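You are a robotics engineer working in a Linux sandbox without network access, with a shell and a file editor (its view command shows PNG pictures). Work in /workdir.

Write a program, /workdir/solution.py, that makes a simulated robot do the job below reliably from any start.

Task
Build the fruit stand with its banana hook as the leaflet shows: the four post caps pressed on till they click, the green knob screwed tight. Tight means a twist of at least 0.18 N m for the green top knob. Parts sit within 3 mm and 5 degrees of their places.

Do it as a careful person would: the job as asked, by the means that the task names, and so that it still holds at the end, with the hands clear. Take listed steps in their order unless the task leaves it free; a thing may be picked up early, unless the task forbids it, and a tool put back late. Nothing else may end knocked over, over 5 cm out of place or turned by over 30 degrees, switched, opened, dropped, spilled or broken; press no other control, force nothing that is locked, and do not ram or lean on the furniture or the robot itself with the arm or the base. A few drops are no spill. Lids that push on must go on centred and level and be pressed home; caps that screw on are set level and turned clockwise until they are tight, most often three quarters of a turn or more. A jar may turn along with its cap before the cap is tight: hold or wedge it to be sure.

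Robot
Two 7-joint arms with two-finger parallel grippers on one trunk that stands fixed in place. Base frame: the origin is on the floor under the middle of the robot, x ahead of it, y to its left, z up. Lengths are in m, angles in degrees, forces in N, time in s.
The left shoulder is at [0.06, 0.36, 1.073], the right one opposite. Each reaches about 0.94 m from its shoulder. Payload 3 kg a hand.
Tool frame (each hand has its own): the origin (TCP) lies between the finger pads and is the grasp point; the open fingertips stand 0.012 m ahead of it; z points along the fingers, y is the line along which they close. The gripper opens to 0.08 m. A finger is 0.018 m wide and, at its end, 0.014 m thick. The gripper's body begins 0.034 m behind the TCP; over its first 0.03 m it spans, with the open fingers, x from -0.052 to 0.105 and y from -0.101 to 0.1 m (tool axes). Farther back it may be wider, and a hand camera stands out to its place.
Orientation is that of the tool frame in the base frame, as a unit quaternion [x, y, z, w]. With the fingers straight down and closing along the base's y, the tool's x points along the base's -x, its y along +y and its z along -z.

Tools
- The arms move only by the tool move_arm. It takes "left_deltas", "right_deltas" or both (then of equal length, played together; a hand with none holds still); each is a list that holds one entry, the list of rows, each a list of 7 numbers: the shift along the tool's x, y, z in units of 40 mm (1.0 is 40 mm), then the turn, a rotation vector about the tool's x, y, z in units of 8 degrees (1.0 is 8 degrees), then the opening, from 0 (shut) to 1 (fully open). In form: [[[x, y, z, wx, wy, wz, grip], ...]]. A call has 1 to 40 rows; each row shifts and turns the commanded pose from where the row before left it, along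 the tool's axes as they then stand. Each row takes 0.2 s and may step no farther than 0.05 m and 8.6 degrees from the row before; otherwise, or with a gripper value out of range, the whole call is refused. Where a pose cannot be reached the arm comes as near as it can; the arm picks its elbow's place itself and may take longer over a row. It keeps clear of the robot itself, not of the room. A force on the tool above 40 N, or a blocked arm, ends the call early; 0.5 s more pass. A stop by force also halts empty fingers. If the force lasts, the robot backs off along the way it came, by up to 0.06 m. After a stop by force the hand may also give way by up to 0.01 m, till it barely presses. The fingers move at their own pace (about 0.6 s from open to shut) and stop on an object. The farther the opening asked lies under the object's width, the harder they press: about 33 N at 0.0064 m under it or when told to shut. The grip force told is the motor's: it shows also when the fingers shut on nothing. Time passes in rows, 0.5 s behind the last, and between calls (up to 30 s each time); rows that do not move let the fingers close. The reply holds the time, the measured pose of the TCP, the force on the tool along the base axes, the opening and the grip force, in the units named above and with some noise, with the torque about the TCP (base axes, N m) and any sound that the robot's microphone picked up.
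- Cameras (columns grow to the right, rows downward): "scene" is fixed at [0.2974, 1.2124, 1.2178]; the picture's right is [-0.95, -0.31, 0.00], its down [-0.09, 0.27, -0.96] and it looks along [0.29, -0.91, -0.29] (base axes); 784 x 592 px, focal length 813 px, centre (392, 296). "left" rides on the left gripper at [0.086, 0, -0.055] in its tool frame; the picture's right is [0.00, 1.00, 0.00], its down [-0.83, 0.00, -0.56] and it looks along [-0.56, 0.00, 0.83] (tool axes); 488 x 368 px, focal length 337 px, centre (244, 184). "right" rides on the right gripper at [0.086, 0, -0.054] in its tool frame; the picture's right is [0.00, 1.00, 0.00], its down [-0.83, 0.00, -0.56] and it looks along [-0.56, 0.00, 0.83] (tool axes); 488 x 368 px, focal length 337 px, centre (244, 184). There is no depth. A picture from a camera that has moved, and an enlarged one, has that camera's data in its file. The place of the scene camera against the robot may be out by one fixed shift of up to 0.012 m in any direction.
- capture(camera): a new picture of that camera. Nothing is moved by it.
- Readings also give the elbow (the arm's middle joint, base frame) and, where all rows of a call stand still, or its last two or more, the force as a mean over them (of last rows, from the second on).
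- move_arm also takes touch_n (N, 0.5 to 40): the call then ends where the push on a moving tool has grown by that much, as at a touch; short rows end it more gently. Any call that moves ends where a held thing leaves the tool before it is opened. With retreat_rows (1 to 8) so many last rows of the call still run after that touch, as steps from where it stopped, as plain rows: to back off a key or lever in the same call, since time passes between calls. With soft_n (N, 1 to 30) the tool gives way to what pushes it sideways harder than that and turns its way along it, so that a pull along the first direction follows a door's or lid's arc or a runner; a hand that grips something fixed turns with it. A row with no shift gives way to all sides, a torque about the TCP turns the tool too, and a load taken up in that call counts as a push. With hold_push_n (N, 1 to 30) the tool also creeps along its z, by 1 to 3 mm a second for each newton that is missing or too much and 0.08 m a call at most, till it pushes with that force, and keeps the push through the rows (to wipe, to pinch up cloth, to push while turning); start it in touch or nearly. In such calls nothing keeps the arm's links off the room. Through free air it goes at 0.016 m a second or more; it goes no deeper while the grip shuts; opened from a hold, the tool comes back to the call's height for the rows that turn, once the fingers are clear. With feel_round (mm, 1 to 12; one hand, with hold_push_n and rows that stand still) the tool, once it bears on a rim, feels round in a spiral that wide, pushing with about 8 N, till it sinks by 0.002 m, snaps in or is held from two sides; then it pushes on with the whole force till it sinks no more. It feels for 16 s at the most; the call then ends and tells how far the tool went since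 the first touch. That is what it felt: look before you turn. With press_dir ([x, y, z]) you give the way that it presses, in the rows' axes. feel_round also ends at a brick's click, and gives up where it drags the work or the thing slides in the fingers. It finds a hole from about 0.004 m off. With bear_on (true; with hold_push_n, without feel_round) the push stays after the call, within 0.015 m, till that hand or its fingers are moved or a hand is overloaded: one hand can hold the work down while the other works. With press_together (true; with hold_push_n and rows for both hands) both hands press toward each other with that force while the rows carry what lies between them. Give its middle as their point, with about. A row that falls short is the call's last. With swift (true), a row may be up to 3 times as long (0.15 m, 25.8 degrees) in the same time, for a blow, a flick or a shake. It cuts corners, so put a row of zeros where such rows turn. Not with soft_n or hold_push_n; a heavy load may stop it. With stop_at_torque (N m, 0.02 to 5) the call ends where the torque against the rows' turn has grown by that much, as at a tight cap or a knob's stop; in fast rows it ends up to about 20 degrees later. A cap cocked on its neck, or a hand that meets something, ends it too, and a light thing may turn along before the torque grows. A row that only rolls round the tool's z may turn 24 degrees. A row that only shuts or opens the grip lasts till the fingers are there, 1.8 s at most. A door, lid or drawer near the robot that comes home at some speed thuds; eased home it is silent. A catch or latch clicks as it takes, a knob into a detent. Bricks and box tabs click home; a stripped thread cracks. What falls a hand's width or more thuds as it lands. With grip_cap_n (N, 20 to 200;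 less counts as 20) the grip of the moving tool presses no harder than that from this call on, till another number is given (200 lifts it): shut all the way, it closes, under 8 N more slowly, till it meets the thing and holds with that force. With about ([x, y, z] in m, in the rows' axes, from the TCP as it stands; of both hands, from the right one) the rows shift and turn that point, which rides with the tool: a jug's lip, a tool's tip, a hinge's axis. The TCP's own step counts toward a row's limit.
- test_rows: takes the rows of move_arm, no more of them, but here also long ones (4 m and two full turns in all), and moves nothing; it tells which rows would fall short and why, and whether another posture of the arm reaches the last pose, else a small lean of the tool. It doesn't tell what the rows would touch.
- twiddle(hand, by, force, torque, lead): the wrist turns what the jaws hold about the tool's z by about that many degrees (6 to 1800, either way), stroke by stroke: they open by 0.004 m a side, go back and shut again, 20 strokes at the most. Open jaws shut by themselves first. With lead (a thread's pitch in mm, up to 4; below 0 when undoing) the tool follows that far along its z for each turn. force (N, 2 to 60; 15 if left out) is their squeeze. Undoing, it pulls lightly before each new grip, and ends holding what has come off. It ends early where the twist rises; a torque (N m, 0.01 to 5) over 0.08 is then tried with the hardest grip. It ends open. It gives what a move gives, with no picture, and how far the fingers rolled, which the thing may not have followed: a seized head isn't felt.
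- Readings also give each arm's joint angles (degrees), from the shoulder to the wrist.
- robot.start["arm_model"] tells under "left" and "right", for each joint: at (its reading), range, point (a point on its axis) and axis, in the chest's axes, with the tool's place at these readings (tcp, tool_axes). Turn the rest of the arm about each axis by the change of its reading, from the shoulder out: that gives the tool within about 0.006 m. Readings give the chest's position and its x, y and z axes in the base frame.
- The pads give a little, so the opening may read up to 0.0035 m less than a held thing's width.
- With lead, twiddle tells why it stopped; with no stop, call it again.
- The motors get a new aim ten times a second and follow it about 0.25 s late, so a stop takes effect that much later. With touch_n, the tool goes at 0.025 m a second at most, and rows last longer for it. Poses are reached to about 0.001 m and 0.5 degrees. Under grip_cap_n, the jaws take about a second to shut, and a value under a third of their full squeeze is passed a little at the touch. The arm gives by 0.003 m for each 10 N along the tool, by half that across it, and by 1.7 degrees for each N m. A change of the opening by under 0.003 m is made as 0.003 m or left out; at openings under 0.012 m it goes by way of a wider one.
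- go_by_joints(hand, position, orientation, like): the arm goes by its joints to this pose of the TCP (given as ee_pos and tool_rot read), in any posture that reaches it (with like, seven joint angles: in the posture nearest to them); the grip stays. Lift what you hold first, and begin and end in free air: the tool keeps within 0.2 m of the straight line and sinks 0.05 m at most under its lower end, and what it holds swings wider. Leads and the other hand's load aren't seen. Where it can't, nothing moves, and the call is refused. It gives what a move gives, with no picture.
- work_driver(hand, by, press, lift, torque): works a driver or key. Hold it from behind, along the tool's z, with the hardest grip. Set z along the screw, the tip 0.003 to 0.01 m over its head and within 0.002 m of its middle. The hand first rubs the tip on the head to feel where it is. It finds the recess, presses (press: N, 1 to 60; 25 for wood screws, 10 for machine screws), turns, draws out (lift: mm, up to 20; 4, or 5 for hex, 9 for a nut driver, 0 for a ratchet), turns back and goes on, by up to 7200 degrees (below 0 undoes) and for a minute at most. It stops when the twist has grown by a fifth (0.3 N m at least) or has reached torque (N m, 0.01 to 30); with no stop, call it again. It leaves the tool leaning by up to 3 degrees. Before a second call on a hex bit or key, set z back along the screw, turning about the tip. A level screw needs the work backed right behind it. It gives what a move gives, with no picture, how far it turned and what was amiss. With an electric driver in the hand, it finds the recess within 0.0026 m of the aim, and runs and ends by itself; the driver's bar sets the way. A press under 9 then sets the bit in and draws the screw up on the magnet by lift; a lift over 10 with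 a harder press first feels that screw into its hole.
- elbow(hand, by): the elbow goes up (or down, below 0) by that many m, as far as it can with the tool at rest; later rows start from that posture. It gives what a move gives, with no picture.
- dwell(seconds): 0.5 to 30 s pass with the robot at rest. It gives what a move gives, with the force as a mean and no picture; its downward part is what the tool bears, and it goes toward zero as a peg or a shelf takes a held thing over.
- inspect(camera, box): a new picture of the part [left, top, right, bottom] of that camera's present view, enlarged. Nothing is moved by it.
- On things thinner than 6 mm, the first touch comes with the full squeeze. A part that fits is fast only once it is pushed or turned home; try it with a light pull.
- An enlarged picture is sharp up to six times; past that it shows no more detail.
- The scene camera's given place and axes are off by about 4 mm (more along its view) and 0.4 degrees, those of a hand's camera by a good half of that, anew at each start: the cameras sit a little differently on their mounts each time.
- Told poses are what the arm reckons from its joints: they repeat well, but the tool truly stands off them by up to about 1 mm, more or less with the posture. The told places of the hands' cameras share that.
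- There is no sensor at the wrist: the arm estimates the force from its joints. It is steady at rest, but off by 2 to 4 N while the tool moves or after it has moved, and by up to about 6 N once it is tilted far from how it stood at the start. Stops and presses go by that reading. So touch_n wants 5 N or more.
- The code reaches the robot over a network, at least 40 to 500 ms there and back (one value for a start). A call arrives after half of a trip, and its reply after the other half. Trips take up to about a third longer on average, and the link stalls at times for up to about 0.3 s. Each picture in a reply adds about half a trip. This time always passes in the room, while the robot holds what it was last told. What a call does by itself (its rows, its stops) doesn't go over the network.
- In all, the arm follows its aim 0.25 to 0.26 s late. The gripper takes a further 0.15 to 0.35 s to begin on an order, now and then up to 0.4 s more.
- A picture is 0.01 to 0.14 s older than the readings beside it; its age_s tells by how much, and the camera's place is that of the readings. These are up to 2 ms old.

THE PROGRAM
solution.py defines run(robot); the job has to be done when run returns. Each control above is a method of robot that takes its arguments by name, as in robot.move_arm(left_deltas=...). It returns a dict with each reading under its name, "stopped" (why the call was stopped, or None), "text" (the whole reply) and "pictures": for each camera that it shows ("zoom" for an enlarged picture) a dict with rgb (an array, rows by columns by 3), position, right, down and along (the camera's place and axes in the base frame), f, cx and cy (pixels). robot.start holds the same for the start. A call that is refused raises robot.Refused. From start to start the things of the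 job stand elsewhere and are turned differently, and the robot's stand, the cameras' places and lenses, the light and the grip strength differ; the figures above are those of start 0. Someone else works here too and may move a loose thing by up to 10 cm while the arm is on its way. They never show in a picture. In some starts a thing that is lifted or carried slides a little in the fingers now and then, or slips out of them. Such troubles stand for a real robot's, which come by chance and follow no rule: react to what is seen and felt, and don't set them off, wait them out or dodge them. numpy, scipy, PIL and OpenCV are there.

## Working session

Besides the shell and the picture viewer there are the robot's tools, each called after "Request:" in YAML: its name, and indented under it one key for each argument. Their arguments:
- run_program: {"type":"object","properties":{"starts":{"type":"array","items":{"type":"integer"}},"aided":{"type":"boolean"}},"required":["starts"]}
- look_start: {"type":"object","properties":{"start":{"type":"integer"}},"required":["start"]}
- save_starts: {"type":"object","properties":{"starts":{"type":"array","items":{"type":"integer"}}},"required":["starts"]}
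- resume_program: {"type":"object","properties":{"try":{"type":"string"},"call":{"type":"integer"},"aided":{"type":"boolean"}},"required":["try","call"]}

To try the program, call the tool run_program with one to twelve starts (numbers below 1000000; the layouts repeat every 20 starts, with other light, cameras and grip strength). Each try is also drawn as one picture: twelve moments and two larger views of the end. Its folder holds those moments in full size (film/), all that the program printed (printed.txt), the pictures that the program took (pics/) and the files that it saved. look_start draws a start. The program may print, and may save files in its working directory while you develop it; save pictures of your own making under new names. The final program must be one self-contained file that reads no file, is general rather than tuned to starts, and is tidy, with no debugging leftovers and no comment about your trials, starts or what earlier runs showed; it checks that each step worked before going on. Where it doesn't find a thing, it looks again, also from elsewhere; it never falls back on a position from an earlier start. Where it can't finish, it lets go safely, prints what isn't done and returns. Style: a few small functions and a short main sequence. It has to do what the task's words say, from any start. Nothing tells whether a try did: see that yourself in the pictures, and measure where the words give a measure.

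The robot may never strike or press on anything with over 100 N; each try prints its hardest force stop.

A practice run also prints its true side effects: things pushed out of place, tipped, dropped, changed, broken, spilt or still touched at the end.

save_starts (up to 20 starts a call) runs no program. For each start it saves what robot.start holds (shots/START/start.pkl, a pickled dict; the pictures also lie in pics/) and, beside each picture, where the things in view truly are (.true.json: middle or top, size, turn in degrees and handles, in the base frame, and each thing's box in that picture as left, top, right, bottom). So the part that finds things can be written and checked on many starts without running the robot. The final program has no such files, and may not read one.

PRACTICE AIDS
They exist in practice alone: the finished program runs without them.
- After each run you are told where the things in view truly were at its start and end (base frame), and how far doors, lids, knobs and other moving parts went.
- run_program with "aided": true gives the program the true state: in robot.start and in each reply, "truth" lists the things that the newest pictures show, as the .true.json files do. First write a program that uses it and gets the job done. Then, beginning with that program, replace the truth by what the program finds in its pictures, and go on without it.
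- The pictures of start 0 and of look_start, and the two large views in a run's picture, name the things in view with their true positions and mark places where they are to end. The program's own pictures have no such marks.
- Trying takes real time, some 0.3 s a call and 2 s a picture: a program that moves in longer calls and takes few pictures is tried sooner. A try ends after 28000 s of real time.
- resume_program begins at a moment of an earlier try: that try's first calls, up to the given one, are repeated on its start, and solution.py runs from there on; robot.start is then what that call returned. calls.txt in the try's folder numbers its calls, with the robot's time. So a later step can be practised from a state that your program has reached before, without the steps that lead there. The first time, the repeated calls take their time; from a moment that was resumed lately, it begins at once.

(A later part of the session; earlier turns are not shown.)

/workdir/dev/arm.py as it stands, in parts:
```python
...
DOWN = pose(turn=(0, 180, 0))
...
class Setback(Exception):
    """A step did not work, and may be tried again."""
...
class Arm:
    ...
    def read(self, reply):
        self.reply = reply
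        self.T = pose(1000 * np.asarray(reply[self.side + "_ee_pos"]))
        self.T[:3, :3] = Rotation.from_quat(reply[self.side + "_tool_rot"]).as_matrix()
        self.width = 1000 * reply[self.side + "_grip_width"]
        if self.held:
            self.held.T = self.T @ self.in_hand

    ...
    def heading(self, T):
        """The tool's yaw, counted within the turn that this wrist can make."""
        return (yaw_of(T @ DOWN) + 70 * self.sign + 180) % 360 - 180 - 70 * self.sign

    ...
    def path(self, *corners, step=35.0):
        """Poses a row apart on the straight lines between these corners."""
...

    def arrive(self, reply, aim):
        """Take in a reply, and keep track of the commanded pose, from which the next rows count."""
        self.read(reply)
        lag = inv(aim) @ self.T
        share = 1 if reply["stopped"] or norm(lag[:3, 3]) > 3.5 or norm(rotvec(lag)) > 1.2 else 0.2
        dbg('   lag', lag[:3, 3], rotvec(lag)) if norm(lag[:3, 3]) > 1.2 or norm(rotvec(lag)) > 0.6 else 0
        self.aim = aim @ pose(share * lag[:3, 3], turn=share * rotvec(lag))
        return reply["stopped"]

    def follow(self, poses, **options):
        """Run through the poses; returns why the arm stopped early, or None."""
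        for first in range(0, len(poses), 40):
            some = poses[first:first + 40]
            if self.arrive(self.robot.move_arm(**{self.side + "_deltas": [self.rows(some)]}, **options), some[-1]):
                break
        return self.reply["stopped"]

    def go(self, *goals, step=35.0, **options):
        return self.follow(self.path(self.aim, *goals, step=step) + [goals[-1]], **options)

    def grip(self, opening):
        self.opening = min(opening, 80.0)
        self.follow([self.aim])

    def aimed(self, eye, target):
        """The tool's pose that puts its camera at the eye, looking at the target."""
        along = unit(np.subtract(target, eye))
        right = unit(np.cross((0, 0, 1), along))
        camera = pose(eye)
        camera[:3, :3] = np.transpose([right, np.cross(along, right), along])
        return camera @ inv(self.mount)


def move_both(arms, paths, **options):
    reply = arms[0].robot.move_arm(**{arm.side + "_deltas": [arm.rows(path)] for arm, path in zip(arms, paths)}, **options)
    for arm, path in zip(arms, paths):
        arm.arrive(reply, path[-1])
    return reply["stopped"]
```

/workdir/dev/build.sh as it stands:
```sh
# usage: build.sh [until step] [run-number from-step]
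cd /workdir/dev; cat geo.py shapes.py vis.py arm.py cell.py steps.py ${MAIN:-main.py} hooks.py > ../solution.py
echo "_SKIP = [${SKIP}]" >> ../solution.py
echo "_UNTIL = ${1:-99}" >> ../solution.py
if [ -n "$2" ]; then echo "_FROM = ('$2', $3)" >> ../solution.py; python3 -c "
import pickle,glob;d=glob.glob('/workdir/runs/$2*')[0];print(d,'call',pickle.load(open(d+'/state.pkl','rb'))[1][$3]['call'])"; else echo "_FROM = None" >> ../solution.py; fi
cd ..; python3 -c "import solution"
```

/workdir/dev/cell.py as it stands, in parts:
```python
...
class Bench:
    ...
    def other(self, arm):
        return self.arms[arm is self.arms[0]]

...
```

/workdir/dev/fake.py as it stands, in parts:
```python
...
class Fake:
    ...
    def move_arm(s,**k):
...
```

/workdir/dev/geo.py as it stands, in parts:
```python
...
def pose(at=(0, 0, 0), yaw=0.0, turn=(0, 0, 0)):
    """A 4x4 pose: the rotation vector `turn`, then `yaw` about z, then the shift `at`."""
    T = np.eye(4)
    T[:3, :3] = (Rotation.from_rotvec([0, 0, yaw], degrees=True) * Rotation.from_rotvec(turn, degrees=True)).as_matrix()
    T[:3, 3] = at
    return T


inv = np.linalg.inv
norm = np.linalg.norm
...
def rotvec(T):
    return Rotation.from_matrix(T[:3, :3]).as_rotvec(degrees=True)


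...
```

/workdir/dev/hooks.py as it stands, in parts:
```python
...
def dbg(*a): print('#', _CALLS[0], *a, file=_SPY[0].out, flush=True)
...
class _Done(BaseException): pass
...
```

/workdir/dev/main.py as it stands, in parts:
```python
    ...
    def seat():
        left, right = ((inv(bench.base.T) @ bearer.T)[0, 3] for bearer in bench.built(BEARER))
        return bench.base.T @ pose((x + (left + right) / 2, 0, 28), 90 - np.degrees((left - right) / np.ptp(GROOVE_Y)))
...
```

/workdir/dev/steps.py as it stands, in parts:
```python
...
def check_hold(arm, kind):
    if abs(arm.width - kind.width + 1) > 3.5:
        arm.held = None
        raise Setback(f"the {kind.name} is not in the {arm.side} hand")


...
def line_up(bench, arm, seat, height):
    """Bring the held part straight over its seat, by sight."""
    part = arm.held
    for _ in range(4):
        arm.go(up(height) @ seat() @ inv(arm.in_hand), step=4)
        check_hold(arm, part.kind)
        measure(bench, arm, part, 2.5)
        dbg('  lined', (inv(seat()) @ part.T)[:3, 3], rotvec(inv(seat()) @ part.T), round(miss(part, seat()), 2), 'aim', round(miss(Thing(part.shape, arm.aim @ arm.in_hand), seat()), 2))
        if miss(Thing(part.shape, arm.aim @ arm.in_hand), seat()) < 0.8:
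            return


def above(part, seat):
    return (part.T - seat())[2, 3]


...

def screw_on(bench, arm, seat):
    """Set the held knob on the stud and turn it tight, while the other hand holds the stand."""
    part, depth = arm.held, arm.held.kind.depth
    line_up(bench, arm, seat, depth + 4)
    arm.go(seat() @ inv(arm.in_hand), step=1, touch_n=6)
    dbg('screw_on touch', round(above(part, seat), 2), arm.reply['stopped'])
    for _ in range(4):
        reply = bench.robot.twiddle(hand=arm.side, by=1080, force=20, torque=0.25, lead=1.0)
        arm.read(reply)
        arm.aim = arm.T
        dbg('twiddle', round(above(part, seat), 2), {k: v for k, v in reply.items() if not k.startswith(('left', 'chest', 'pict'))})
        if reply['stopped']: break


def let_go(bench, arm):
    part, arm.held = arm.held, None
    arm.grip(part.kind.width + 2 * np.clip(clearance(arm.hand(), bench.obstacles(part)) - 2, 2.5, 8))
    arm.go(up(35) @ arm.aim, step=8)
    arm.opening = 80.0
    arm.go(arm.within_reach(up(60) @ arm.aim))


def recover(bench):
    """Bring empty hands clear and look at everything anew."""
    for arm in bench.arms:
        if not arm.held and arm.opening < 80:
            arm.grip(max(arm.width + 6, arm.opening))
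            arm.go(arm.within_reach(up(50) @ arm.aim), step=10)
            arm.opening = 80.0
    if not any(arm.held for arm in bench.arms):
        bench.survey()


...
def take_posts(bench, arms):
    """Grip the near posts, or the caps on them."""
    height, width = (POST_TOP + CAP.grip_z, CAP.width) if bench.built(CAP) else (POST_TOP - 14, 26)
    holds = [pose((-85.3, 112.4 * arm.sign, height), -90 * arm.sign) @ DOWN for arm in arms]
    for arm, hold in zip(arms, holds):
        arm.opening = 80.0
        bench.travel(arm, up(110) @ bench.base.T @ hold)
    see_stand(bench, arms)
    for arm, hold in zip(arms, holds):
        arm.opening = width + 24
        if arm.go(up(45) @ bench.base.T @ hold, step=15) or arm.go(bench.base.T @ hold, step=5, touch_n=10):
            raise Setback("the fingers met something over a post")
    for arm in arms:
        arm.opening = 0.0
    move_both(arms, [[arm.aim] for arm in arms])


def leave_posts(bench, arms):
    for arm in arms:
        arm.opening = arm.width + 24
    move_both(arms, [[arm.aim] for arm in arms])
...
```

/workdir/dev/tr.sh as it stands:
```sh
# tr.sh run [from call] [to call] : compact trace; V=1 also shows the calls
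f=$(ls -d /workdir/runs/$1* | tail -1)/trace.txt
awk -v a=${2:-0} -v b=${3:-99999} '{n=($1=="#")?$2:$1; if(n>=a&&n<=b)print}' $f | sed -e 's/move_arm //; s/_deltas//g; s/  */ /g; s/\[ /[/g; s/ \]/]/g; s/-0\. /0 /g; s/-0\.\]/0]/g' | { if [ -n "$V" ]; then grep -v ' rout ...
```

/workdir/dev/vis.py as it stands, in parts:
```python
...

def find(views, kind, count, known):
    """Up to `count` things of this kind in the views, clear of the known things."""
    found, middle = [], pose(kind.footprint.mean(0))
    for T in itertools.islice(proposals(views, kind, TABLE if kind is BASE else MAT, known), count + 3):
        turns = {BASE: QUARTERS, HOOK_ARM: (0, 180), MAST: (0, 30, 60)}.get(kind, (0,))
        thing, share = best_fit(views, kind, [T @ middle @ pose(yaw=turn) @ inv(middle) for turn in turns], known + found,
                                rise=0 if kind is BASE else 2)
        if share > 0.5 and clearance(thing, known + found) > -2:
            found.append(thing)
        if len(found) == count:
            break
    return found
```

View /workdir/runs/014_start0/film.png

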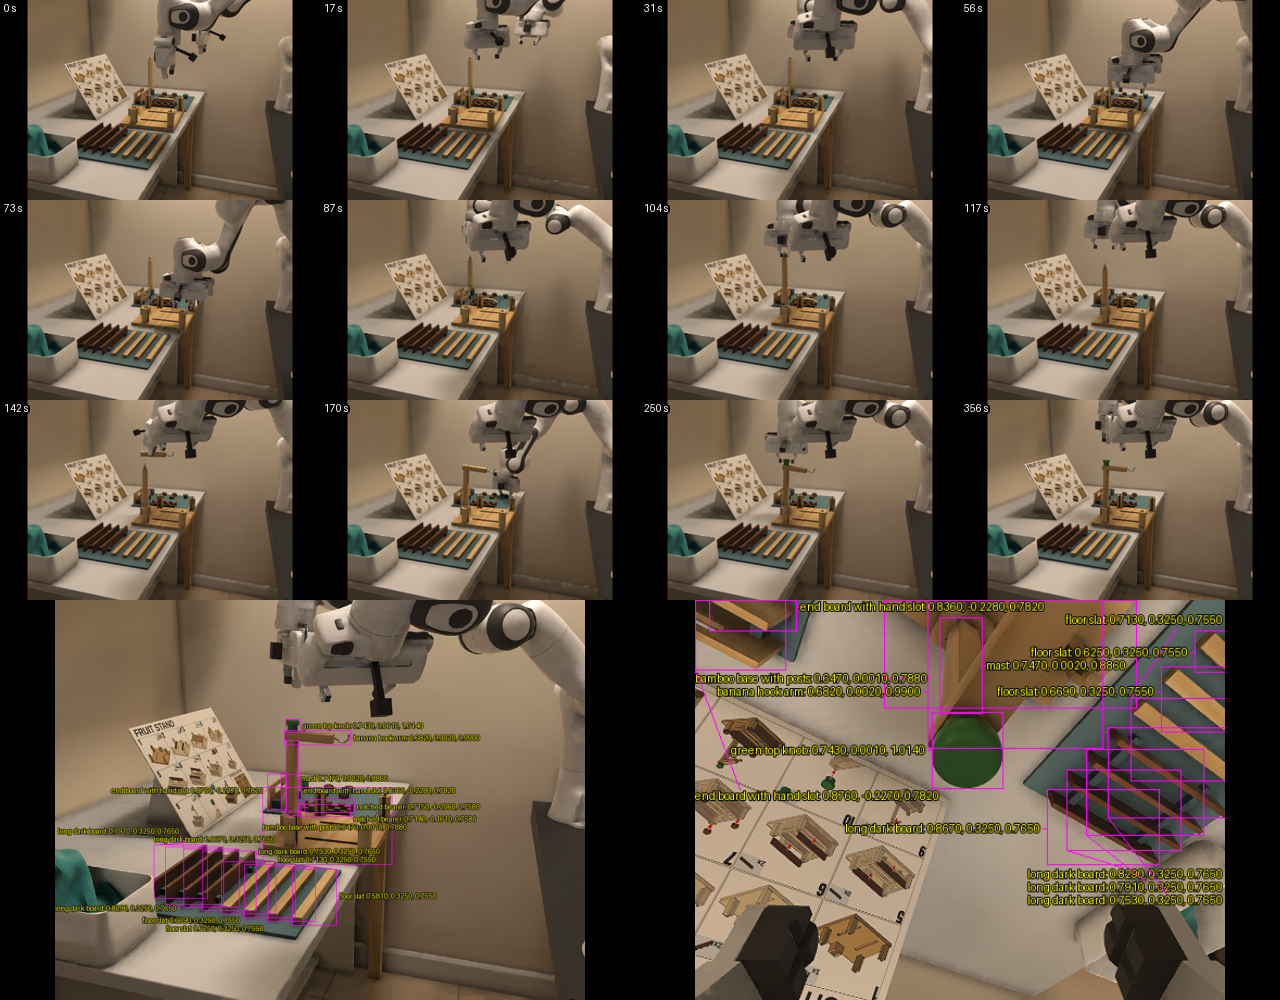

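```bash
cd /workdir; cp dev/steps.py /tmp/steps_keep.py; python3 - <<'E'
s=open('dev/steps.py').read()
old=s[s.index("    for _ in range(4):\n        reply = bench.robot.twiddle"):s.index("def let_go")]
new='''    def knob():
        r = bench.robot.capture(camera=bench.other(arm).side)
        tr = r['truth']
        tr = tr['things'] if isinstance(tr, dict) else tr
        return [(t['name'][:6], t['centre'], t['yaw']) for t in tr if t['name'].startswith(('green', 'mast', 'banana', 'bamboo'))]
    for _ in range(4):
        reply = bench.robot.twiddle(hand=arm.side, by=1800, force=20, torque=0.25, lead=1.0)
        arm.read(reply)
        arm.aim = arm.T
        dbg('twiddle', round(above(part, seat), 2), reply['fingers rolled'], reply['stopped'], arm.heading(arm.T), knob())
        if reply['stopped']: break
    arm.opening = 48
    arm.go(pose(arm.T[:3, 3], 120) @ DOWN @ pose(turn=(0,0,0)))
    def tq():
        out = []
        for _ in range(4):
            arm.follow([arm.aim]); out.append(arm.reply[arm.side + '_wrist_torque'][2])
        return np.mean(out).round(3), np.std(out).round(3)
    dbg('open', tq(), knob())
    for way in (-1, 1, -1):
        arm.go(arm.aim @ pose(yaw=-3*way)); dbg('free turn', -way, tq())
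    arm.grip(0)
    dbg('shut', tq(), knob())
    for k in range(45):
        arm.go(arm.aim @ pose(yaw=3))
        dbg('turn', 3 * k + 3, tq(), round(arm.heading(arm.T), 1), arm.reply.get('heard'), arm.reply['stopped'], knob())


'''
s=s.replace(old,new)
open('dev/steps.py','w').write(s)
E
SKIP="2,3,4,*range(6,20)" sh dev/build.sh 22; cp /tmp/steps_keep.py dev/steps.py; python3 -c "
import json;print(json.dumps(json.load(open('shots/0/pics/000_right.true.json')))[:1500])"
```

```text
{"time_s": 0.0, "things": [{"name": "bamboo base with posts", "centre": [0.701, 0.02, 0.788], "size": [0.26, 0.25, 0.097], "yaw": -87.0, "tilt": 0, "foot_top_z": [0.74, 0.837], "box": [276, 109, 488, 290]}, {"name": "long dark board", "centre": [0.867, 0.325, 0.765], "size": [0.209, 0.008, 0.034], "yaw": -90.0, "tilt": 0, "foot_top_z": [0.748, 0.782], "box": [473, 282, 488, 302]}, {"name": "floor slat", "centre": [0.713, 0.325, 0.755], "size": [0.208, 0.018, 0.014], "yaw": -90.0, "tilt": 0, "foot_top_z": [0.748, 0.762]}, {"name": "long dark board", "centre": [0.829, 0.325, 0.765], "size": [0.209, 0.008, 0.034], "yaw": -90.0, "tilt": 0, "foot_top_z": [0.748, 0.782]}, {"name": "floor slat", "centre": [0.669, 0.325, 0.755], "size": [0.208, 0.018, 0.014], "yaw": -90.0, "tilt": 0, "foot_top_z": [0.748, 0.762]}, {"name": "long dark board", "centre": [0.791, 0.325, 0.765], "size": [0.209, 0.008, 0.034], "yaw": -90.0, "tilt": 0, "foot_top_z": [0.748, 0.782]}, {"name": "floor slat", "centre": [0.625, 0.325, 0.755], "size": [0.208, 0.018, 0.014], "yaw": -90.0, "tilt": 0, "foot_top_z": [0.748, 0.762]}, {"name": "long dark board", "centre": [0.753, 0.325, 0.765], "size": [0.209, 0.008, 0.034], "yaw": -90.0, "tilt": 0, "foot_top_z": [0.748, 0.782]}, {"name": "floor slat", "centre": [0.581, 0.325, 0.755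], "size": [0.208, 0.018, 0.014], "yaw": -90.0, "tilt": 0, "foot_top_z": [0.748, 0.762]}, {"name": "end board with hand slot", "centre": [0.876, -0.227, 0.782], "size": [0.155, 0.008, 0.068]
```

Request:
run_program:
  starts: [0]
  aided: true

```text
start 0: the program ran to its end; ended at 870 s after 561 calls; force stops 0; side effects: none; picture: runs/015_start0/film.png
truly, at the start (base frame, m): bamboo base with posts middle [0.701, 0.02, 0.788], turned -87.0 degrees; long dark board middle [0.867, 0.325, 0.765], turned -90.0 degrees; floor slat middle [0.713, 0.325, 0.755], turned -90.0 degrees; long dark board middle [0.829, 0.325, 0.765], turned -90.0 degrees; floor slat middle [0.669, 0.325, 0.755], turned -90.0 degrees; long dark board middle [0.791, 0.325, 0.765], turned -90.0 degrees; floor slat middle [0.625, 0.325, 0.755], turned -90.0 degrees; long dark board middle [0.753, 0.325, 0.765], turned -90.0 degrees; floor slat middle [0.581, 0.325, 0.755], turned -90.0 degrees; end board with hand slot middle [0.876, -0.227, 0.782], turned -89.0 degrees; notched bearer middle [0.714, -0.161, 0.758], turned -89.0 degrees; end board with hand slot middle [0.836, -0.228, 0.782], turned -89.0 degrees; notched bearer middle [0.715, -0.206, 0.758], turned -89.0 degrees; mast middle [0.86, -0.377, 0.873], turned -89.0 degrees; banana hook arm middle [0.714, -0.261, 0.76], turned -89.0 degrees; green top knob middle [0.629, -0.363, 0.761], turned -89.0 degrees
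truly, at the end (base frame, m): bamboo base with posts middle [0.63, -0.006, 0.789], turned -94.0 degrees; long dark board middle [0.867, 0.325, 0.765], turned -90.0 degrees; floor slat middle [0.713, 0.325, 0.755], turned -90.0 degrees; long dark board middle [0.829, 0.325, 0.765], turned -90.0 degrees; floor slat middle [0.669, 0.325, 0.755], turned -90.0 degrees; long dark board middle [0.791, 0.325, 0.765], turned -90.0 degrees; floor slat middle [0.625, 0.325, 0.755], turned -90.0 degrees; long dark board middle [0.753, 0.325, 0.765], turned -90.0 degrees; floor slat middle [0.581, 0.325, 0.755], turned -90.0 degrees; end board with hand slot middle [0.876, -0.227, 0.782], turned -89.0 degrees; notched bearer middle [0.714, -0.162, 0.758], turned -89.0 degrees; end board with hand slot middle [0.836, -0.228, 0.782], turned -89.0 degrees; notched bearer middle [0.715, -0.207, 0.758], turned -89.0 degrees; mast middle [0.727, -0.009, 0.888], turned -4.0 degrees; banana hook arm middle [0.661, 0.0, 0.991], turned -96.0 degrees; green top knob middle [0.722, -0.005, 1.015], turned 167.0 degrees
the stand is not where it was: trying again
no knob is to be had: trying again
no knob is to be had: trying again
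FAILED no knob is to be had
```

```bash
cd /workdir; W=330 sh dev/tr.sh 015 106 | grep '^#' | sed -e "s/np.float64//g; s/'//g" | head -64
```

```text
# 107 look_over knob [0.35 -0.39 0] [0. 0 0.] 0.96
# 115 measure knob part [0.91 -0.29 -0.31] [0. 0 -0.01] base [0.86 -0.29 0] [0.04] share 0.92 0.85
# 115 mast [127.43 -0.21 19.95] [-0.08 -1.47 -0.22] 0.81
# 118 measure knob part [0.18 -0.2 -0.54] [0 0 0.] base [0.63 -0.01 0.] [-0.08] share 0.89 0.9
# 118 mast [127.46 -0.2 20.04] [-0.02 -1.63 -0.21] 0.83
# 118 lined [-0.09 0.02 15.45] [0.02 0.03 0.01] 0.54 aim 0.29
# 119 screw_on touch 6.44 stopped in row 14 (right hand): the force on the tool changed by as much as was asked; the commanded pose now lies on the rows line, as far along as the tool got
# 121 twiddle 3.61 980.0 None -80.34484684008902 [(bamboo, [0.648, 0.0, 0.788], -90.0), (mast, [0.748, 0.001, 0.886], 0.0), (banana, [0.683, 0.001, 0.987], -90.0), (green , [0.745, 0.001, 1.017], -47.0)]
# 123 twiddle 2.31 900.0 None -80.50637052625149 [(bamboo, [0.648, 0.0, 0.788], -90.0), (mast, [0.748, 0.0, 0.886], 0.0), (banana, [0.682, 0.0, 0.989], -90.0), (green , [0.744, 0.0, 1.014], 134.0)]
# 125 twiddle 1.26 276.0 the twist at the wrist rose to the torque asked for 35.78203578026114 [(bamboo, [0.648, 0.0, 0.788], -90.0), (mast, [0.748, 0.0, 0.886], 0.0), (banana, [0.683, 0.001, 0.991], -91.0), (green , [0.744, 0.0, 1.014], -171.0)]
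# 131 open ((-0.092), (0.004)) [(bamboo, [0.648, 0.0, 0.788], -90.0), (mast, [0.748, 0.0, 0.886], 0.0), (banana, [0.683, 0.001, 0.991], -91.0), (green , [0.744, 0.0, 1.014], -171.0)]
# 136 free turn 1 ((-0.065), (0.005))
# 141 free turn -1 ((-0.175), (0.005))
# 146 free turn 1 ((-0.1), (0.007))
# 152 shut ((-0.26), (0.007)) [(bamboo, [0.648, 0.0, 0.788], -90.0), (mast, [0.748, 0.0, 0.886], 0.0), (banana, [0.683, 0.001, 0.991], -91.0), (green , [0.745, 0.0, 1.014], -171.0)]
# 158 turn 3 ((0.09), (0.025)) 114.3 None None [(bamboo, [0.648, 0.0, 0.788], -90.0), (mast, [0.748, 0.0, 0.886], -1.0), (banana, [0.683, 0.003, 0.991], -93.0), (green , [0.745, 0.001, 1.014], -173.0)]
# 164 turn 6 ((0.025), (0.025)) 111.5 None None [(bamboo, [0.648, 0.0, 0.788], -90.0), (mast, [0.748, 0.0, 0.886], -1.0), (banana, [0.684, 0.003, 0.991], -93.0), (green , [0.745, 0.0, 1.014], -174.0)]
# 170 turn 9 ((0.068), (0.026)) 108.3 None None [(bamboo, [0.648, 0.0, 0.788], -90.0), (mast, [0.748, 0.0, 0.886], -2.0), (banana, [0.684, 0.002, 0.991], -93.0), (green , [0.745, 0.0, 1.014], -175.0)]
# 176 turn 12 ((0.038), (0.018)) 105.5 None None [(bamboo, [0.647, 0.0, 0.788], -90.0), (mast, [0.748, -0.001, 0.886], -2.0), (banana, [0.684, 0.003, 0.991], -94.0), (green , [0.746, -0.001, 1.014], -176.0)]
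# 182 turn 15 ((0.095), (0.027)) 102.5 None None [(bamboo, [0.647, -0.001, 0.788], -90.0), (mast, [0.748, -0.001, 0.886], -3.0), (banana, [0.684, 0.003, 0.991], -94.0), (green , [0.745, -0.001, 1.014], -177.0)]
# 188 turn 18 ((0.208), (0.03)) 99.5 None None [(bamboo, [0.647, -0.001, 0.788], -90.0), (mast, [0.748, -0.001, 0.886], -3.0), (banana, [0.684, 0.003, 0.991], -94.0), (green , [0.745, -0.002, 1.014], -180.0)]
# 194 turn 21 ((0.137), (0.033)) 96.6 None None [(bamboo, [0.646, -0.001, 0.788], -91.0), (mast, [0.747, -0.002, 0.886], -3.0), (banana, [0.683, 0.003, 0.991], -95.0), (green , [0.745, -0.002, 1.014], 179.0)]
# 200 turn 24 ((0.22), (0.041)) 93.5 None None [(bamboo, [0.645, -0.002, 0.788], -91.0), (mast, [0.747, -0.003, 0.886], -4.0), (banana, [0.684, 0.003, 0.991], -95.0), (green , [0.745, -0.002, 1.014], 176.0)]
# 206 turn 27 ((0.26), (0.043)) 90.6 None None [(bamboo, [0.645, -0.002, 0.788], -92.0), (mast, [0.746, -0.004, 0.886], -4.0), (banana, [0.683, 0.003, 0.991], -96.0), (green , [0.745, -0.002, 1.014], 174.0)]
# 212 turn 30 ((-0.005), (0.038)) 87.6 None None [(bamboo, [0.645, -0.002, 0.789], -92.0), (mast, [0.746, -0.004, 0.886], -4.0), (banana, [0.683, 0.002, 0.992], -96.0), (green , [0.744, -0.003, 1.014], 173.0)]
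# 218 turn 33 ((0.215), (0.036)) 84.6 None None [(bamboo, [0.645, -0.002, 0.789], -92.0), (mast, [0.746, -0.004, 0.886], -4.0), (banana, [0.682, 0.002, 0.992], -96.0), (green , [0.744, -0.004, 1.014], 173.0)]
# 224 turn 36 ((0.158), (0.027)) 81.4 None None [(bamboo, [0.645, -0.002, 0.789], -92.0), (mast, [0.746, -0.005, 0.886], -4.0), (banana, [0.683, 0.001, 0.992], -96.0), (green , [0.744, -0.004, 1.014], 172.0)]
# 230 turn 39 ((0.048), (0.022)) 78.3 None None [(bamboo, [0.644, -0.002, 0.789], -92.0), (mast, [0.746, -0.005, 0.886], -4.0), (banana, [0.682, 0.001, 0.992], -96.0), (green , [0.744, -0.005, 1.014], 171.0)]
# 236 turn 42 ((0.07), (0.019)) 75.5 None None [(bamboo, [0.644, -0.002, 0.789], -92.0), (mast, [0.746, -0.005, 0.886], -4.0), (banana, [0.682, 0.001, 0.992], -96.0), (green , [0.743, -0.005, 1.014], 171.0)]
# 242 turn 45 ((0.095), (0.011)) 72.2 None None [(bamboo, [0.644, -0.002, 0.789], -92.0), (mast, [0.745, -0.006, 0.886], -4.0), (banana, [0.681, 0.0, 0.992], -96.0), (green , [0.743, -0.006, 1.014], 171.0)]
# 248 turn 48 ((0.162), (0.008)) 69.6 None None [(bamboo, [0.644, -0.002, 0.789], -92.0), (mast, [0.745, -0.005, 0.886], -4.0), (banana, [0.681, 0.0, 0.992], -96.0), (green , [0.742, -0.006, 1.014], 170.0)]
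# 254 turn 51 ((0.145), (0.023)) 66.7 None None [(bamboo, [0.644, -0.002, 0.789], -92.0), (mast, [0.744, -0.006, 0.887], -5.0), (banana, [0.68, 0.0, 0.992], -96.0), (green , [0.741, -0.007, 1.014], 169.0)]
# 260 turn 54 ((0.302), (0.038)) 63.5 None None [(bamboo, [0.644, -0.003, 0.789], -92.0), (mast, [0.744, -0.006, 0.887], -5.0), (banana, [0.68, 0.0, 0.992], -96.0), (green , [0.741, -0.007, 1.015], 168.0)]
# 266 turn 57 ((0.198), (0.025)) 60.5 None None [(bamboo, [0.644, -0.003, 0.789], -92.0), (mast, [0.744, -0.006, 0.887], -5.0), (banana, [0.68, -0.001, 0.992], -96.0), (green , [0.74, -0.008, 1.015], 168.0)]
# 272 turn 60 ((0.245), (0.029)) 57.6 None None [(bamboo, [0.644, -0.003, 0.789], -92.0), (mast, [0.743, -0.006, 0.887], -5.0), (banana, [0.679, -0.001, 0.992], -96.0), (green , [0.74, -0.007, 1.015], 167.0)]
# 278 turn 63 ((0.008), (0.004)) 54.6 None None [(bamboo, [0.644, -0.002, 0.789], -92.0), (mast, [0.743, -0.006, 0.887], -4.0), (banana, [0.678, -0.002, 0.991], -95.0), (green , [0.739, -0.008, 1.015], 168.0)]
# 284 turn 66 ((0.115), (0.005)) 51.3 None None [(bamboo, [0.644, -0.003, 0.789], -92.0), (mast, [0.742, -0.007, 0.887], -3.0), (banana, [0.677, -0.003, 0.991], -95.0), (green , [0.738, -0.008, 1.015], 168.0)]
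# 290 turn 69 ((0.225), (0.005)) 48.4 None None [(bamboo, [0.643, -0.003, 0.789], -92.0), (mast, [0.742, -0.007, 0.887], -3.0), (banana, [0.676, -0.004, 0.991], -95.0), (green , [0.737, -0.009, 1.015], 168.0)]
# 296 turn 72 ((-0.065), (0.005)) 45.0 None None [(bamboo, [0.643, -0.003, 0.789], -92.0), (mast, [0.74, -0.007, 0.888], -2.0), (banana, [0.673, -0.006, 0.991], -93.0), (green , [0.734, -0.01, 1.015], 169.0)]
# 302 turn 75 ((-0.032), (0.004)) 42.1 None None [(bamboo, [0.643, -0.003, 0.789], -92.0), (mast, [0.74, -0.007, 0.888], -2.0), (banana, [0.673, -0.006, 0.991], -93.0), (green , [0.733, -0.01, 1.015], 169.0)]
# 308 turn 78 ((-0.278), (0.004)) 38.8 None None [(bamboo, [0.638, -0.005, 0.789], -93.0), (mast, [0.735, -0.014, 0.888], -3.0), (banana, [0.668, -0.013, 0.991], -94.0), (green , [0.728, -0.019, 1.016], 168.0)]
# 314 turn 81 ((-0.222), (0.008)) 36.0 None None [(bamboo, [0.638, -0.005, 0.789], -93.0), (mast, [0.735, -0.014, 0.888], -3.0), (banana, [0.668, -0.013, 0.991], -94.0), (green , [0.728, -0.019, 1.016], 168.0)]
# 320 turn 84 ((-0.07), (0.007)) 32.9 None None [(bamboo, [0.638, -0.005, 0.789], -93.0), (mast, [0.735, -0.014, 0.888], -3.0), (banana, [0.667, -0.013, 0.991], -94.0), (green , [0.728, -0.018, 1.016], 168.0)]
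# 326 turn 87 ((-0.125), (0.005)) 29.9 None None [(bamboo, [0.638, -0.005, 0.789], -93.0), (mast, [0.735, -0.014, 0.888], -3.0), (banana, [0.667, -0.014, 0.991], -94.0), (green , [0.727, -0.019, 1.015], 168.0)]
# 332 turn 90 ((-0.07), (0.007)) 26.8 None None [(bamboo, [0.638, -0.005, 0.789], -93.0), (mast, [0.735, -0.014, 0.888], -3.0), (banana, [0.667, -0.013, 0.991], -94.0), (green , [0.727, -0.018, 1.016], 168.0)]
# 338 turn 93 ((-0.18), (0.0)) 23.8 None None [(bamboo, [0.638, -0.005, 0.789], -93.0), (mast, [0.734, -0.014, 0.888], -3.0), (banana, [0.666, -0.013, 0.991], -94.0), (green , [0.726, -0.018, 1.015], 168.0)]
# 344 turn 96 ((-0.128), (0.004)) 20.9 None None [(bamboo, [0.638, -0.005, 0.789], -93.0), (mast, [0.734, -0.014, 0.888], -3.0), (banana, [0.666, -0.013, 0.991], -94.0), (green , [0.726, -0.018, 1.015], 168.0)]
# 350 turn 99 ((-0.057), (0.004)) 17.9 None None [(bamboo, [0.638, -0.005, 0.789], -93.0), (mast, [0.733, -0.014, 0.888], -3.0), (banana, [0.665, -0.013, 0.99], -94.0), (green , [0.725, -0.018, 1.016], 168.0)]
# 356 turn 102 ((-0.152), (0.004)) 14.9 None None [(bamboo, [0.637, -0.005, 0.789], -93.0), (mast, [0.733, -0.014, 0.888], -3.0), (banana, [0.664, -0.013, 0.991], -94.0), (green , [0.724, -0.018, 1.016], 168.0)]
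# 362 turn 105 ((-0.12), (0.0)) 11.9 None None [(bamboo, [0.637, -0.005, 0.789], -93.0), (mast, [0.733, -0.013, 0.889], -3.0), (banana, [0.664, -0.012, 0.991], -94.0), (green , [0.724, -0.017, 1.016], 168.0)]
# 368 turn 108 ((-0.1), (0.007)) 8.8 None None [(bamboo, [0.637, -0.005, 0.789], -93.0), (mast, [0.732, -0.013, 0.889], -3.0), (banana, [0.663, -0.012, 0.991], -94.0), (green , [0.723, -0.017, 1.017], 168.0)]
# 374 turn 111 ((-0.082), (0.008)) 6.1 None None [(bamboo, [0.636, -0.005, 0.789], -93.0), (mast, [0.732, -0.013, 0.889], -3.0), (banana, [0.663, -0.011, 0.991], -94.0), (green , [0.723, -0.016, 1.017], 168.0)]
# 380 turn 114 ((-0.158), (0.008)) 2.9 None None [(bamboo, [0.636, -0.005, 0.789], -93.0), (mast, [0.731, -0.013, 0.889], -3.0), (banana, [0.662, -0.011, 0.991], -94.0), (green , [0.722, -0.017, 1.017], 168.0)]
# 386 turn 117 ((-0.085), (0.005)) 0.0 None None [(bamboo, [0.636, -0.005, 0.789], -93.0), (mast, [0.731, -0.013, 0.889], -3.0), (banana, [0.661, -0.011, 0.991], -94.0), (green , [0.721, -0.016, 1.017], 168.0)]
# 392 turn 120 ((-0.098), (0.004)) -2.9 None None [(bamboo, [0.635, -0.005, 0.79], -93.0), (mast, [0.73, -0.013, 0.89], -3.0), (banana, [0.66, -0.011, 0.991], -94.0), (green , [0.72, -0.016, 1.017], 168.0)]
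# 398 turn 123 ((-0.235), (0.005)) -5.8 None None [(bamboo, [0.635, -0.005, 0.79], -93.0), (mast, [0.729, -0.012, 0.89], -3.0), (banana, [0.659, -0.01, 0.991], -95.0), (green , [0.719, -0.015, 1.017], 168.0)]
# 404 turn 126 ((-0.103), (0.004)) -8.9 None None [(bamboo, [0.635, -0.005, 0.79], -93.0), (mast, [0.729, -0.012, 0.89], -3.0), (banana, [0.659, -0.01, 0.991], -95.0), (green , [0.719, -0.015, 1.017], 168.0)]
# 410 turn 129 ((-0.062), (0.004)) -11.9 None None [(bamboo, [0.634, -0.005, 0.79], -93.0), (mast, [0.729, -0.012, 0.89], -3.0), (banana, [0.658, -0.009, 0.991], -95.0), (green , [0.718, -0.014, 1.018], 168.0)]
# 416 turn 132 ((-0.073), (0.004)) -14.9 None None [(bamboo, [0.632, -0.005, 0.788], -93.0), (mast, [0.726, -0.011, 0.889], -3.0), (banana, [0.656, -0.008, 0.991], -95.0), (green , [0.716, -0.013, 1.017], 168.0)]
# 422 turn 135 ((-0.2), (0.007)) -17.8 None None [(bamboo, [0.631, -0.005, 0.788], -93.0), (mast, [0.726, -0.011, 0.889], -3.0), (banana, [0.656, -0.008, 0.991], -95.0), (green , [0.716, -0.013, 1.017], 168.0)]
# 427 measure knob part [6.02 6.52 -0.25] [-2.23 1.54 -0.09] base [-6.56 -10.64 0] [-1.14] share 0.16 0.36
# 427 mast [126.95 -0.82 20.73] [-1.86 -0.05 -0.16] 0.18
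# 427 SETBACK the stand is not where it was
# 451 survey [606.76 -4.07 740.] missing [knob]
```

```bash
cd /workdir; python3 - <<'E'
s=open('dev/steps.py').read()
old=s[s.index("    for _ in range(4):\n        reply = bench.robot.twiddle"):s.index("def let_go")]
new='''    def knob():
        r = bench.robot.capture(camera=bench.other(arm).side)
        tr = r['truth']
        tr = tr['things'] if isinstance(tr, dict) else tr
        return [(t['name'][:6], t['centre'], t['yaw']) for t in tr if t['name'].startswith(('green', 'mast', 'banana', 'bamboo'))]
    for torque in (0.07, 0.07, 0.07, 0.07, 0.1, 0.14, 0.18, 0.22, 0.26, 0.3, 0.3, 0.35, 0.4, 0.45, 0.5, 0.6, 0.8):
        reply = bench.robot.twiddle(hand=arm.side, by=1080 if torque < 0.1 else 360, force=20, torque=torque, lead=1.0)
        arm.read(reply)
        arm.aim = arm.T
        dbg('twiddle', torque, round(above(part, seat), 2), reply['fingers rolled'], reply['strokes'], reply['stopped'], reply.get('heard'), round(arm.heading(arm.T)), knob())
    raise _Done()


'''
s=s.replace(old,new)
open('dev/steps.py','w').write(s)
E
SKIP="2,3,4,*range(6,20)" sh dev/build.sh 22; cp /tmp/steps_keep.py dev/steps.py
```

```text
(no output)
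```

Request:
run_program:
  starts: [21]
  aided: true

```text
start 21: the program ran to its end; ended at 757 s after 142 calls; force stops 0; side effects: none; picture: runs/016_start21/film.png
truly, at the start (base frame, m): bamboo base with posts middle [0.718, 0.021, 0.788], turned -90.0 degrees; long dark board middle [0.864, 0.307, 0.765], turned -92.0 degrees; floor slat middle [0.71, 0.313, 0.755], turned -92.0 degrees; long dark board middle [0.826, 0.309, 0.765], turned -92.0 degrees; floor slat middle [0.666, 0.314, 0.755], turned -92.0 degrees; long dark board middle [0.788, 0.31, 0.765], turned -92.0 degrees; floor slat middle [0.622, 0.316, 0.755], turned -92.0 degrees; long dark board middle [0.75, 0.311, 0.765], turned -92.0 degrees; floor slat middle [0.578, 0.318, 0.755], turned -92.0 degrees; end board with hand slot middle [0.862, -0.231, 0.782], turned -88.0 degrees; notched bearer middle [0.701, -0.165, 0.758], turned -88.0 degrees; end board with hand slot middle [0.822, -0.232, 0.782], turned -88.0 degrees; notched bearer middle [0.702, -0.21, 0.758], turned -88.0 degrees; mast middle [0.847, -0.381, 0.873], turned -88.0 degrees; banana hook arm middle [0.701, -0.265, 0.76], turned -88.0 degrees; green top knob middle [0.616, -0.368, 0.761], turned -88.0 degrees
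truly, at the end (base frame, m): bamboo base with posts middle [0.649, 0.001, 0.788], turned -90.0 degrees; long dark board middle [0.864, 0.307, 0.765], turned -92.0 degrees; floor slat middle [0.71, 0.313, 0.755], turned -92.0 degrees; long dark board middle [0.826, 0.309, 0.765], turned -92.0 degrees; floor slat middle [0.666, 0.314, 0.755], turned -92.0 degrees; long dark board middle [0.788, 0.31, 0.765], turned -92.0 degrees; floor slat middle [0.622, 0.316, 0.755], turned -92.0 degrees; long dark board middle [0.75, 0.311, 0.765], turned -92.0 degrees; floor slat middle [0.578, 0.318, 0.755], turned -92.0 degrees; end board with hand slot middle [0.862, -0.231, 0.782], turned -88.0 degrees; notched bearer middle [0.701, -0.165, 0.758], turned -88.0 degrees; end board with hand slot middle [0.822, -0.232, 0.782], turned -88.0 degrees; notched bearer middle [0.702, -0.21, 0.758], turned -88.0 degrees; mast middle [0.751, 0.001, 0.886], turned -2.0 degrees; banana hook arm middle [0.688, 0.003, 0.992], turned -92.0 degrees; green top knob middle [0.75, 0.001, 1.013], turned -180.0 degrees
```

```bash
cd /workdir; W=330 sh dev/tr.sh 016 | grep -E '^#.*(twiddle|SETB|placed|screw)' | sed -e "s/np.float64//g; s/'//g" | head -64
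```

```text
# 67 placed mast [-0.07 -0.2 0.63] [-0.03 -0.03 -0.69]
# 91 placed hook arm [-0.04 -0.58 0.88] [-0.04 3.47 0.17]
# 108 screw_on touch 7.01 stopped in row 13 (right hand): the force on the tool changed by as much as was asked; the commanded pose now lies on the rows line, as far along as the tool got
# 110 twiddle 0.07 5.29 756.0 6 None None 23 [(bamboo, [0.649, 0.001, 0.788], -90.0), (mast, [0.749, 0.001, 0.886], -1.0), (banana, [0.684, 0.002, 0.988], -91.0), (green , [0.746, 0.001, 1.017], 177.0)]
# 112 twiddle 0.07 2.8 880.0 8 None None 44 [(bamboo, [0.649, 0.001, 0.788], -90.0), (mast, [0.749, 0.001, 0.886], -1.0), (banana, [0.685, 0.002, 0.988], -91.0), (green , [0.747, 0.001, 1.015], 17.0)]
# 114 twiddle 0.07 1.39 493.0 9 the twist at the wrist rose to the torque asked for None 0 [(bamboo, [0.649, 0.001, 0.788], -90.0), (mast, [0.749, 0.001, 0.886], 0.0), (banana, [0.684, 0.001, 0.991], -89.0), (green , [0.745, 0.001, 1.014], -146.0)]
# 116 twiddle 0.07 1.39 2.0 2 the twist at the wrist rose to the torque asked for None -4 [(bamboo, [0.649, 0.001, 0.788], -90.0), (mast, [0.749, 0.001, 0.886], 1.0), (banana, [0.685, 0.0, 0.991], -89.0), (green , [0.746, 0.001, 1.014], -151.0)]
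# 118 twiddle 0.1 1.28 2.0 2 the twist at the wrist rose to the torque asked for None -11 [(bamboo, [0.649, 0.001, 0.788], -90.0), (mast, [0.75, 0.001, 0.886], 1.0), (banana, [0.686, 0.0, 0.991], -89.0), (green , [0.747, 0.001, 1.014], -157.0)]
# 120 twiddle 0.14 1.28 3.0 2 the twist at the wrist rose to the torque asked for None -20 [(bamboo, [0.649, 0.001, 0.788], -90.0), (mast, [0.75, 0.001, 0.886], -1.0), (banana, [0.687, 0.002, 0.991], -90.0), (green , [0.748, 0.001, 1.014], -164.0)]
# 122 twiddle 0.18 1.28 2.0 2 the twist at the wrist rose to the torque asked for None -26 [(bamboo, [0.649, 0.001, 0.788], -90.0), (mast, [0.749, 0.001, 0.886], 0.0), (banana, [0.686, 0.001, 0.991], -89.0), (green , [0.747, 0.001, 1.014], -166.0)]
# 124 twiddle 0.22 1.37 18.0 2 the twist at the wrist rose to the torque asked for None -47 [(bamboo, [0.649, 0.001, 0.788], -90.0), (mast, [0.75, 0.001, 0.886], 0.0), (banana, [0.686, 0.001, 0.991], -90.0), (green , [0.747, 0.001, 1.014], -167.0)]
# 126 twiddle 0.26 1.1 11.0 2 the twist at the wrist rose to the torque asked for None 107 [(bamboo, [0.649, 0.001, 0.788], -90.0), (mast, [0.749, 0.001, 0.886], 1.0), (banana, [0.685, 0.0, 0.991], -89.0), (green , [0.746, 0.001, 1.014], -167.0)]
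# 128 twiddle 0.3 0.86 286.0 5 the twist at the wrist rose to the torque asked for None 150 [(bamboo, [0.649, 0.001, 0.788], -90.0), (mast, [0.748, 0.001, 0.886], 0.0), (banana, [0.683, 0.001, 0.991], -90.0), (green , [0.745, 0.001, 1.014], -170.0)]
# 130 twiddle 0.3 1.09 360.0 3 None None -29 [(bamboo, [0.649, 0.001, 0.788], -90.0), (mast, [0.749, 0.001, 0.886], 0.0), (banana, [0.684, 0.001, 0.991], -90.0), (green , [0.745, 0.001, 1.014], -172.0)]
# 132 twiddle 0.35 1.3 360.0 3 None None -28 [(bamboo, [0.649, 0.001, 0.788], -90.0), (mast, [0.75, 0.001, 0.886], -2.0), (banana, [0.688, 0.003, 0.992], -92.0), (green , [0.749, 0.001, 1.013], -174.0)]
# 134 twiddle 0.4 1.1 360.0 3 None None -28 [(bamboo, [0.649, 0.001, 0.788], -90.0), (mast, [0.75, 0.001, 0.886], -2.0), (banana, [0.687, 0.003, 0.992], -91.0), (green , [0.749, 0.001, 1.013], -176.0)]
# 136 twiddle 0.45 1.1 360.0 3 None None -28 [(bamboo, [0.649, 0.001, 0.788], -90.0), (mast, [0.749, 0.001, 0.886], 0.0), (banana, [0.685, 0.001, 0.991], -90.0), (green , [0.746, 0.001, 1.014], -175.0)]
# 138 twiddle 0.5 1.1 360.0 3 None None -26 [(bamboo, [0.649, 0.001, 0.788], -90.0), (mast, [0.751, 0.0, 0.886], -2.0), (banana, [0.689, 0.003, 0.992], -92.0), (green , [0.751, 0.0, 1.013], -179.0)]
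# 140 twiddle 0.6 1.0 360.0 3 None None -26 [(bamboo, [0.649, 0.001, 0.788], -90.0), (mast, [0.751, 0.0, 0.886], -3.0), (banana, [0.689, 0.004, 0.992], -93.0), (green , [0.751, 0.0, 1.013], -180.0)]
# 142 twiddle 0.8 0.91 360.0 3 None None -26 [(bamboo, [0.649, 0.001, 0.788], -90.0), (mast, [0.751, 0.001, 0.886], -2.0), (banana, [0.688, 0.003, 0.992], -92.0), (green , [0.75, 0.001, 1.013], -180.0)]
```

```bash
cd /workdir
python3 - <<'E'
s=open('dev/steps.py').read()
old=s[s.index("def screw_on"):s.index("def let_go")]
new='''def screw_on(bench, arm, seat):
    """Set the held knob on the stud and turn it till it is down and tight."""
    part, depth = arm.held, arm.held.kind.depth
    line_up(bench, arm, seat, depth + 4)
    arm.go(seat() @ inv(arm.in_hand), step=1, touch_n=6)
    dbg('screw_on touch', round(above(part, seat), 2), arm.reply['stopped'])
    if above(part, seat) > depth - 2:
        raise Setback("the knob does not go over the stud")
    for torque in (0.3, 0.3, 0.3, 0.3, 0.3, 0.24):
        stopped = arm.twiddle(by=1080, torque=torque, lead=1.0)
        dbg('twiddle', round(above(part, seat), 2), arm.reply['fingers rolled'], arm.reply['strokes'], stopped, arm.reply.get('heard'))
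        if stopped and "torque asked" in stopped and above(part, seat) < 3:
            return
    raise Setback("the knob does not come tight")


'''
s=s.replace(old,new)
s=s.replace('''    for arm in bench.arms:
        if not arm.held and arm.opening < 80:''','''    for arm in bench.arms:
        if arm.held and not arm.holds(arm.held.kind.width):
            arm.held = None
        if not arm.held and arm.opening < 80:''')
s=s.replace('''    if abs(arm.width - kind.width + 1) > 3.5:
        arm.held = None
''','''    if not arm.holds(kind.width):
''')
s=s.replace('''    move_both(arms, [[arm.aim] for arm in arms])


def leave_posts''','''    move_both(arms, [[arm.aim] for arm in arms])
    if not all(arm.holds(width) for arm in arms):
        raise Setback("the posts are not in the hands")


def leave_posts''')
open('dev/steps.py','w').write(s)
s=open('dev/arm.py').read()
old=s[s.index("    def arrive"):s.index("    def go(")]
new='''    def arrive(self, reply, aim):
        """Take in a reply, and keep track of the commanded pose, from which the next rows count.

        Returns why the arm stopped early, or None."""
        self.read(reply)
        lag = inv(aim) @ self.T
        far = norm(lag[:3, 3]) > 3.5 or norm(rotvec(lag)) > 1.2
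        share = 1 if reply["stopped"] or far else 0.2
        dbg('   lag', lag[:3, 3], rotvec(lag)) if norm(lag[:3, 3]) > 1.2 or norm(rotvec(lag)) > 0.6 else 0
        self.aim = aim @ pose(share * lag[:3, 3], turn=share * rotvec(lag))
        return reply["stopped"] or ("out of reach" if far and "out of reach" in reply["text"] else None)

    def follow(self, poses, **options):
        for first in range(0, len(poses), 40):
            some = poses[first:first + 40]
            rows = self.rows(self.path(self.aim, some[0], step=45)[:-1] + some)[:40]
            if stopped := self.arrive(self.robot.move_arm(**{self.side + "_deltas": [rows]}, **options), some[-1]):
                return stopped

'''
new='''    def arrive(self, reply, aim):
        """Take in a reply, and keep track of the commanded pose, from which the next rows count.

        Returns why the arm stopped early, or None."""
        self.read(reply)
        lag = inv(aim) @ self.T
        far = norm(lag[:3, 3]) > 3.5 or norm(rotvec(lag)) > 1.2
        share = 1 if reply["stopped"] or far else 0.2
        dbg('   lag', lag[:3, 3], rotvec(lag)) if norm(lag[:3, 3]) > 1.2 or norm(rotvec(lag)) > 0.6 else 0
        self.aim = aim @ pose(share * lag[:3, 3], turn=share * rotvec(lag))
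        return reply["stopped"] or ("out of reach" if far and "out of reach" in reply["text"] else None)

    def follow(self, poses, **options):
        """Run through the poses, by as many rows as it takes; returns why the arm stopped early, or None."""
        while poses:
            poses = self.path(self.aim, poses[0], step=45)[:-1] + poses
            some, poses = poses[:40], poses[40:]
            if stopped := self.arrive(self.robot.move_arm(**{self.side + "_deltas": [self.rows(some)]}, **options), some[-1]):
                return stopped

'''
s=s.replace(old,new)
s=s.replace('''    def aimed(''','''    def holds(self, width):
        return self.opening < width and abs(self.width - width + 1) < 3.5

    def twiddle(self, **options):
        self.read(self.robot.twiddle(hand=self.side, force=40, **options))
        self.aim, self.opening = self.T, self.width
        return self.reply["stopped"]

    def aimed(''')
s=s.replace('''    for arm, path in zip(arms, paths):
        arm.arrive(reply, path[-1])
    return reply["stopped"]''','''    return any([arm.arrive(reply, path[-1]) for arm, path in zip(arms, paths)])''')
open('dev/arm.py','w').write(s)
s=open('dev/vis.py').read()
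print(s[s.index("def find"):])
E
sh dev/build.sh
```

```text
def find(views, kind, count, known):
    """Up to `count` things of this kind in the views, clear of the known things."""
    found, middle = [], pose(kind.footprint.mean(0))
    for T in itertools.islice(proposals(views, kind, TABLE if kind is BASE else MAT, known), count + 3):
        turns = {BASE: QUARTERS, HOOK_ARM: (0, 180), MAST: (0, 30, 60)}.get(kind, (0,))
        thing, share = best_fit(views, kind, [T @ middle @ pose(yaw=turn) @ inv(middle) for turn in turns], known + found,
                                rise=0 if kind is BASE else 2)
        if share > 0.5 and clearance(thing, known + found) > -2:
            found.append(thing)
        if len(found) == count:
            break
    return found
```

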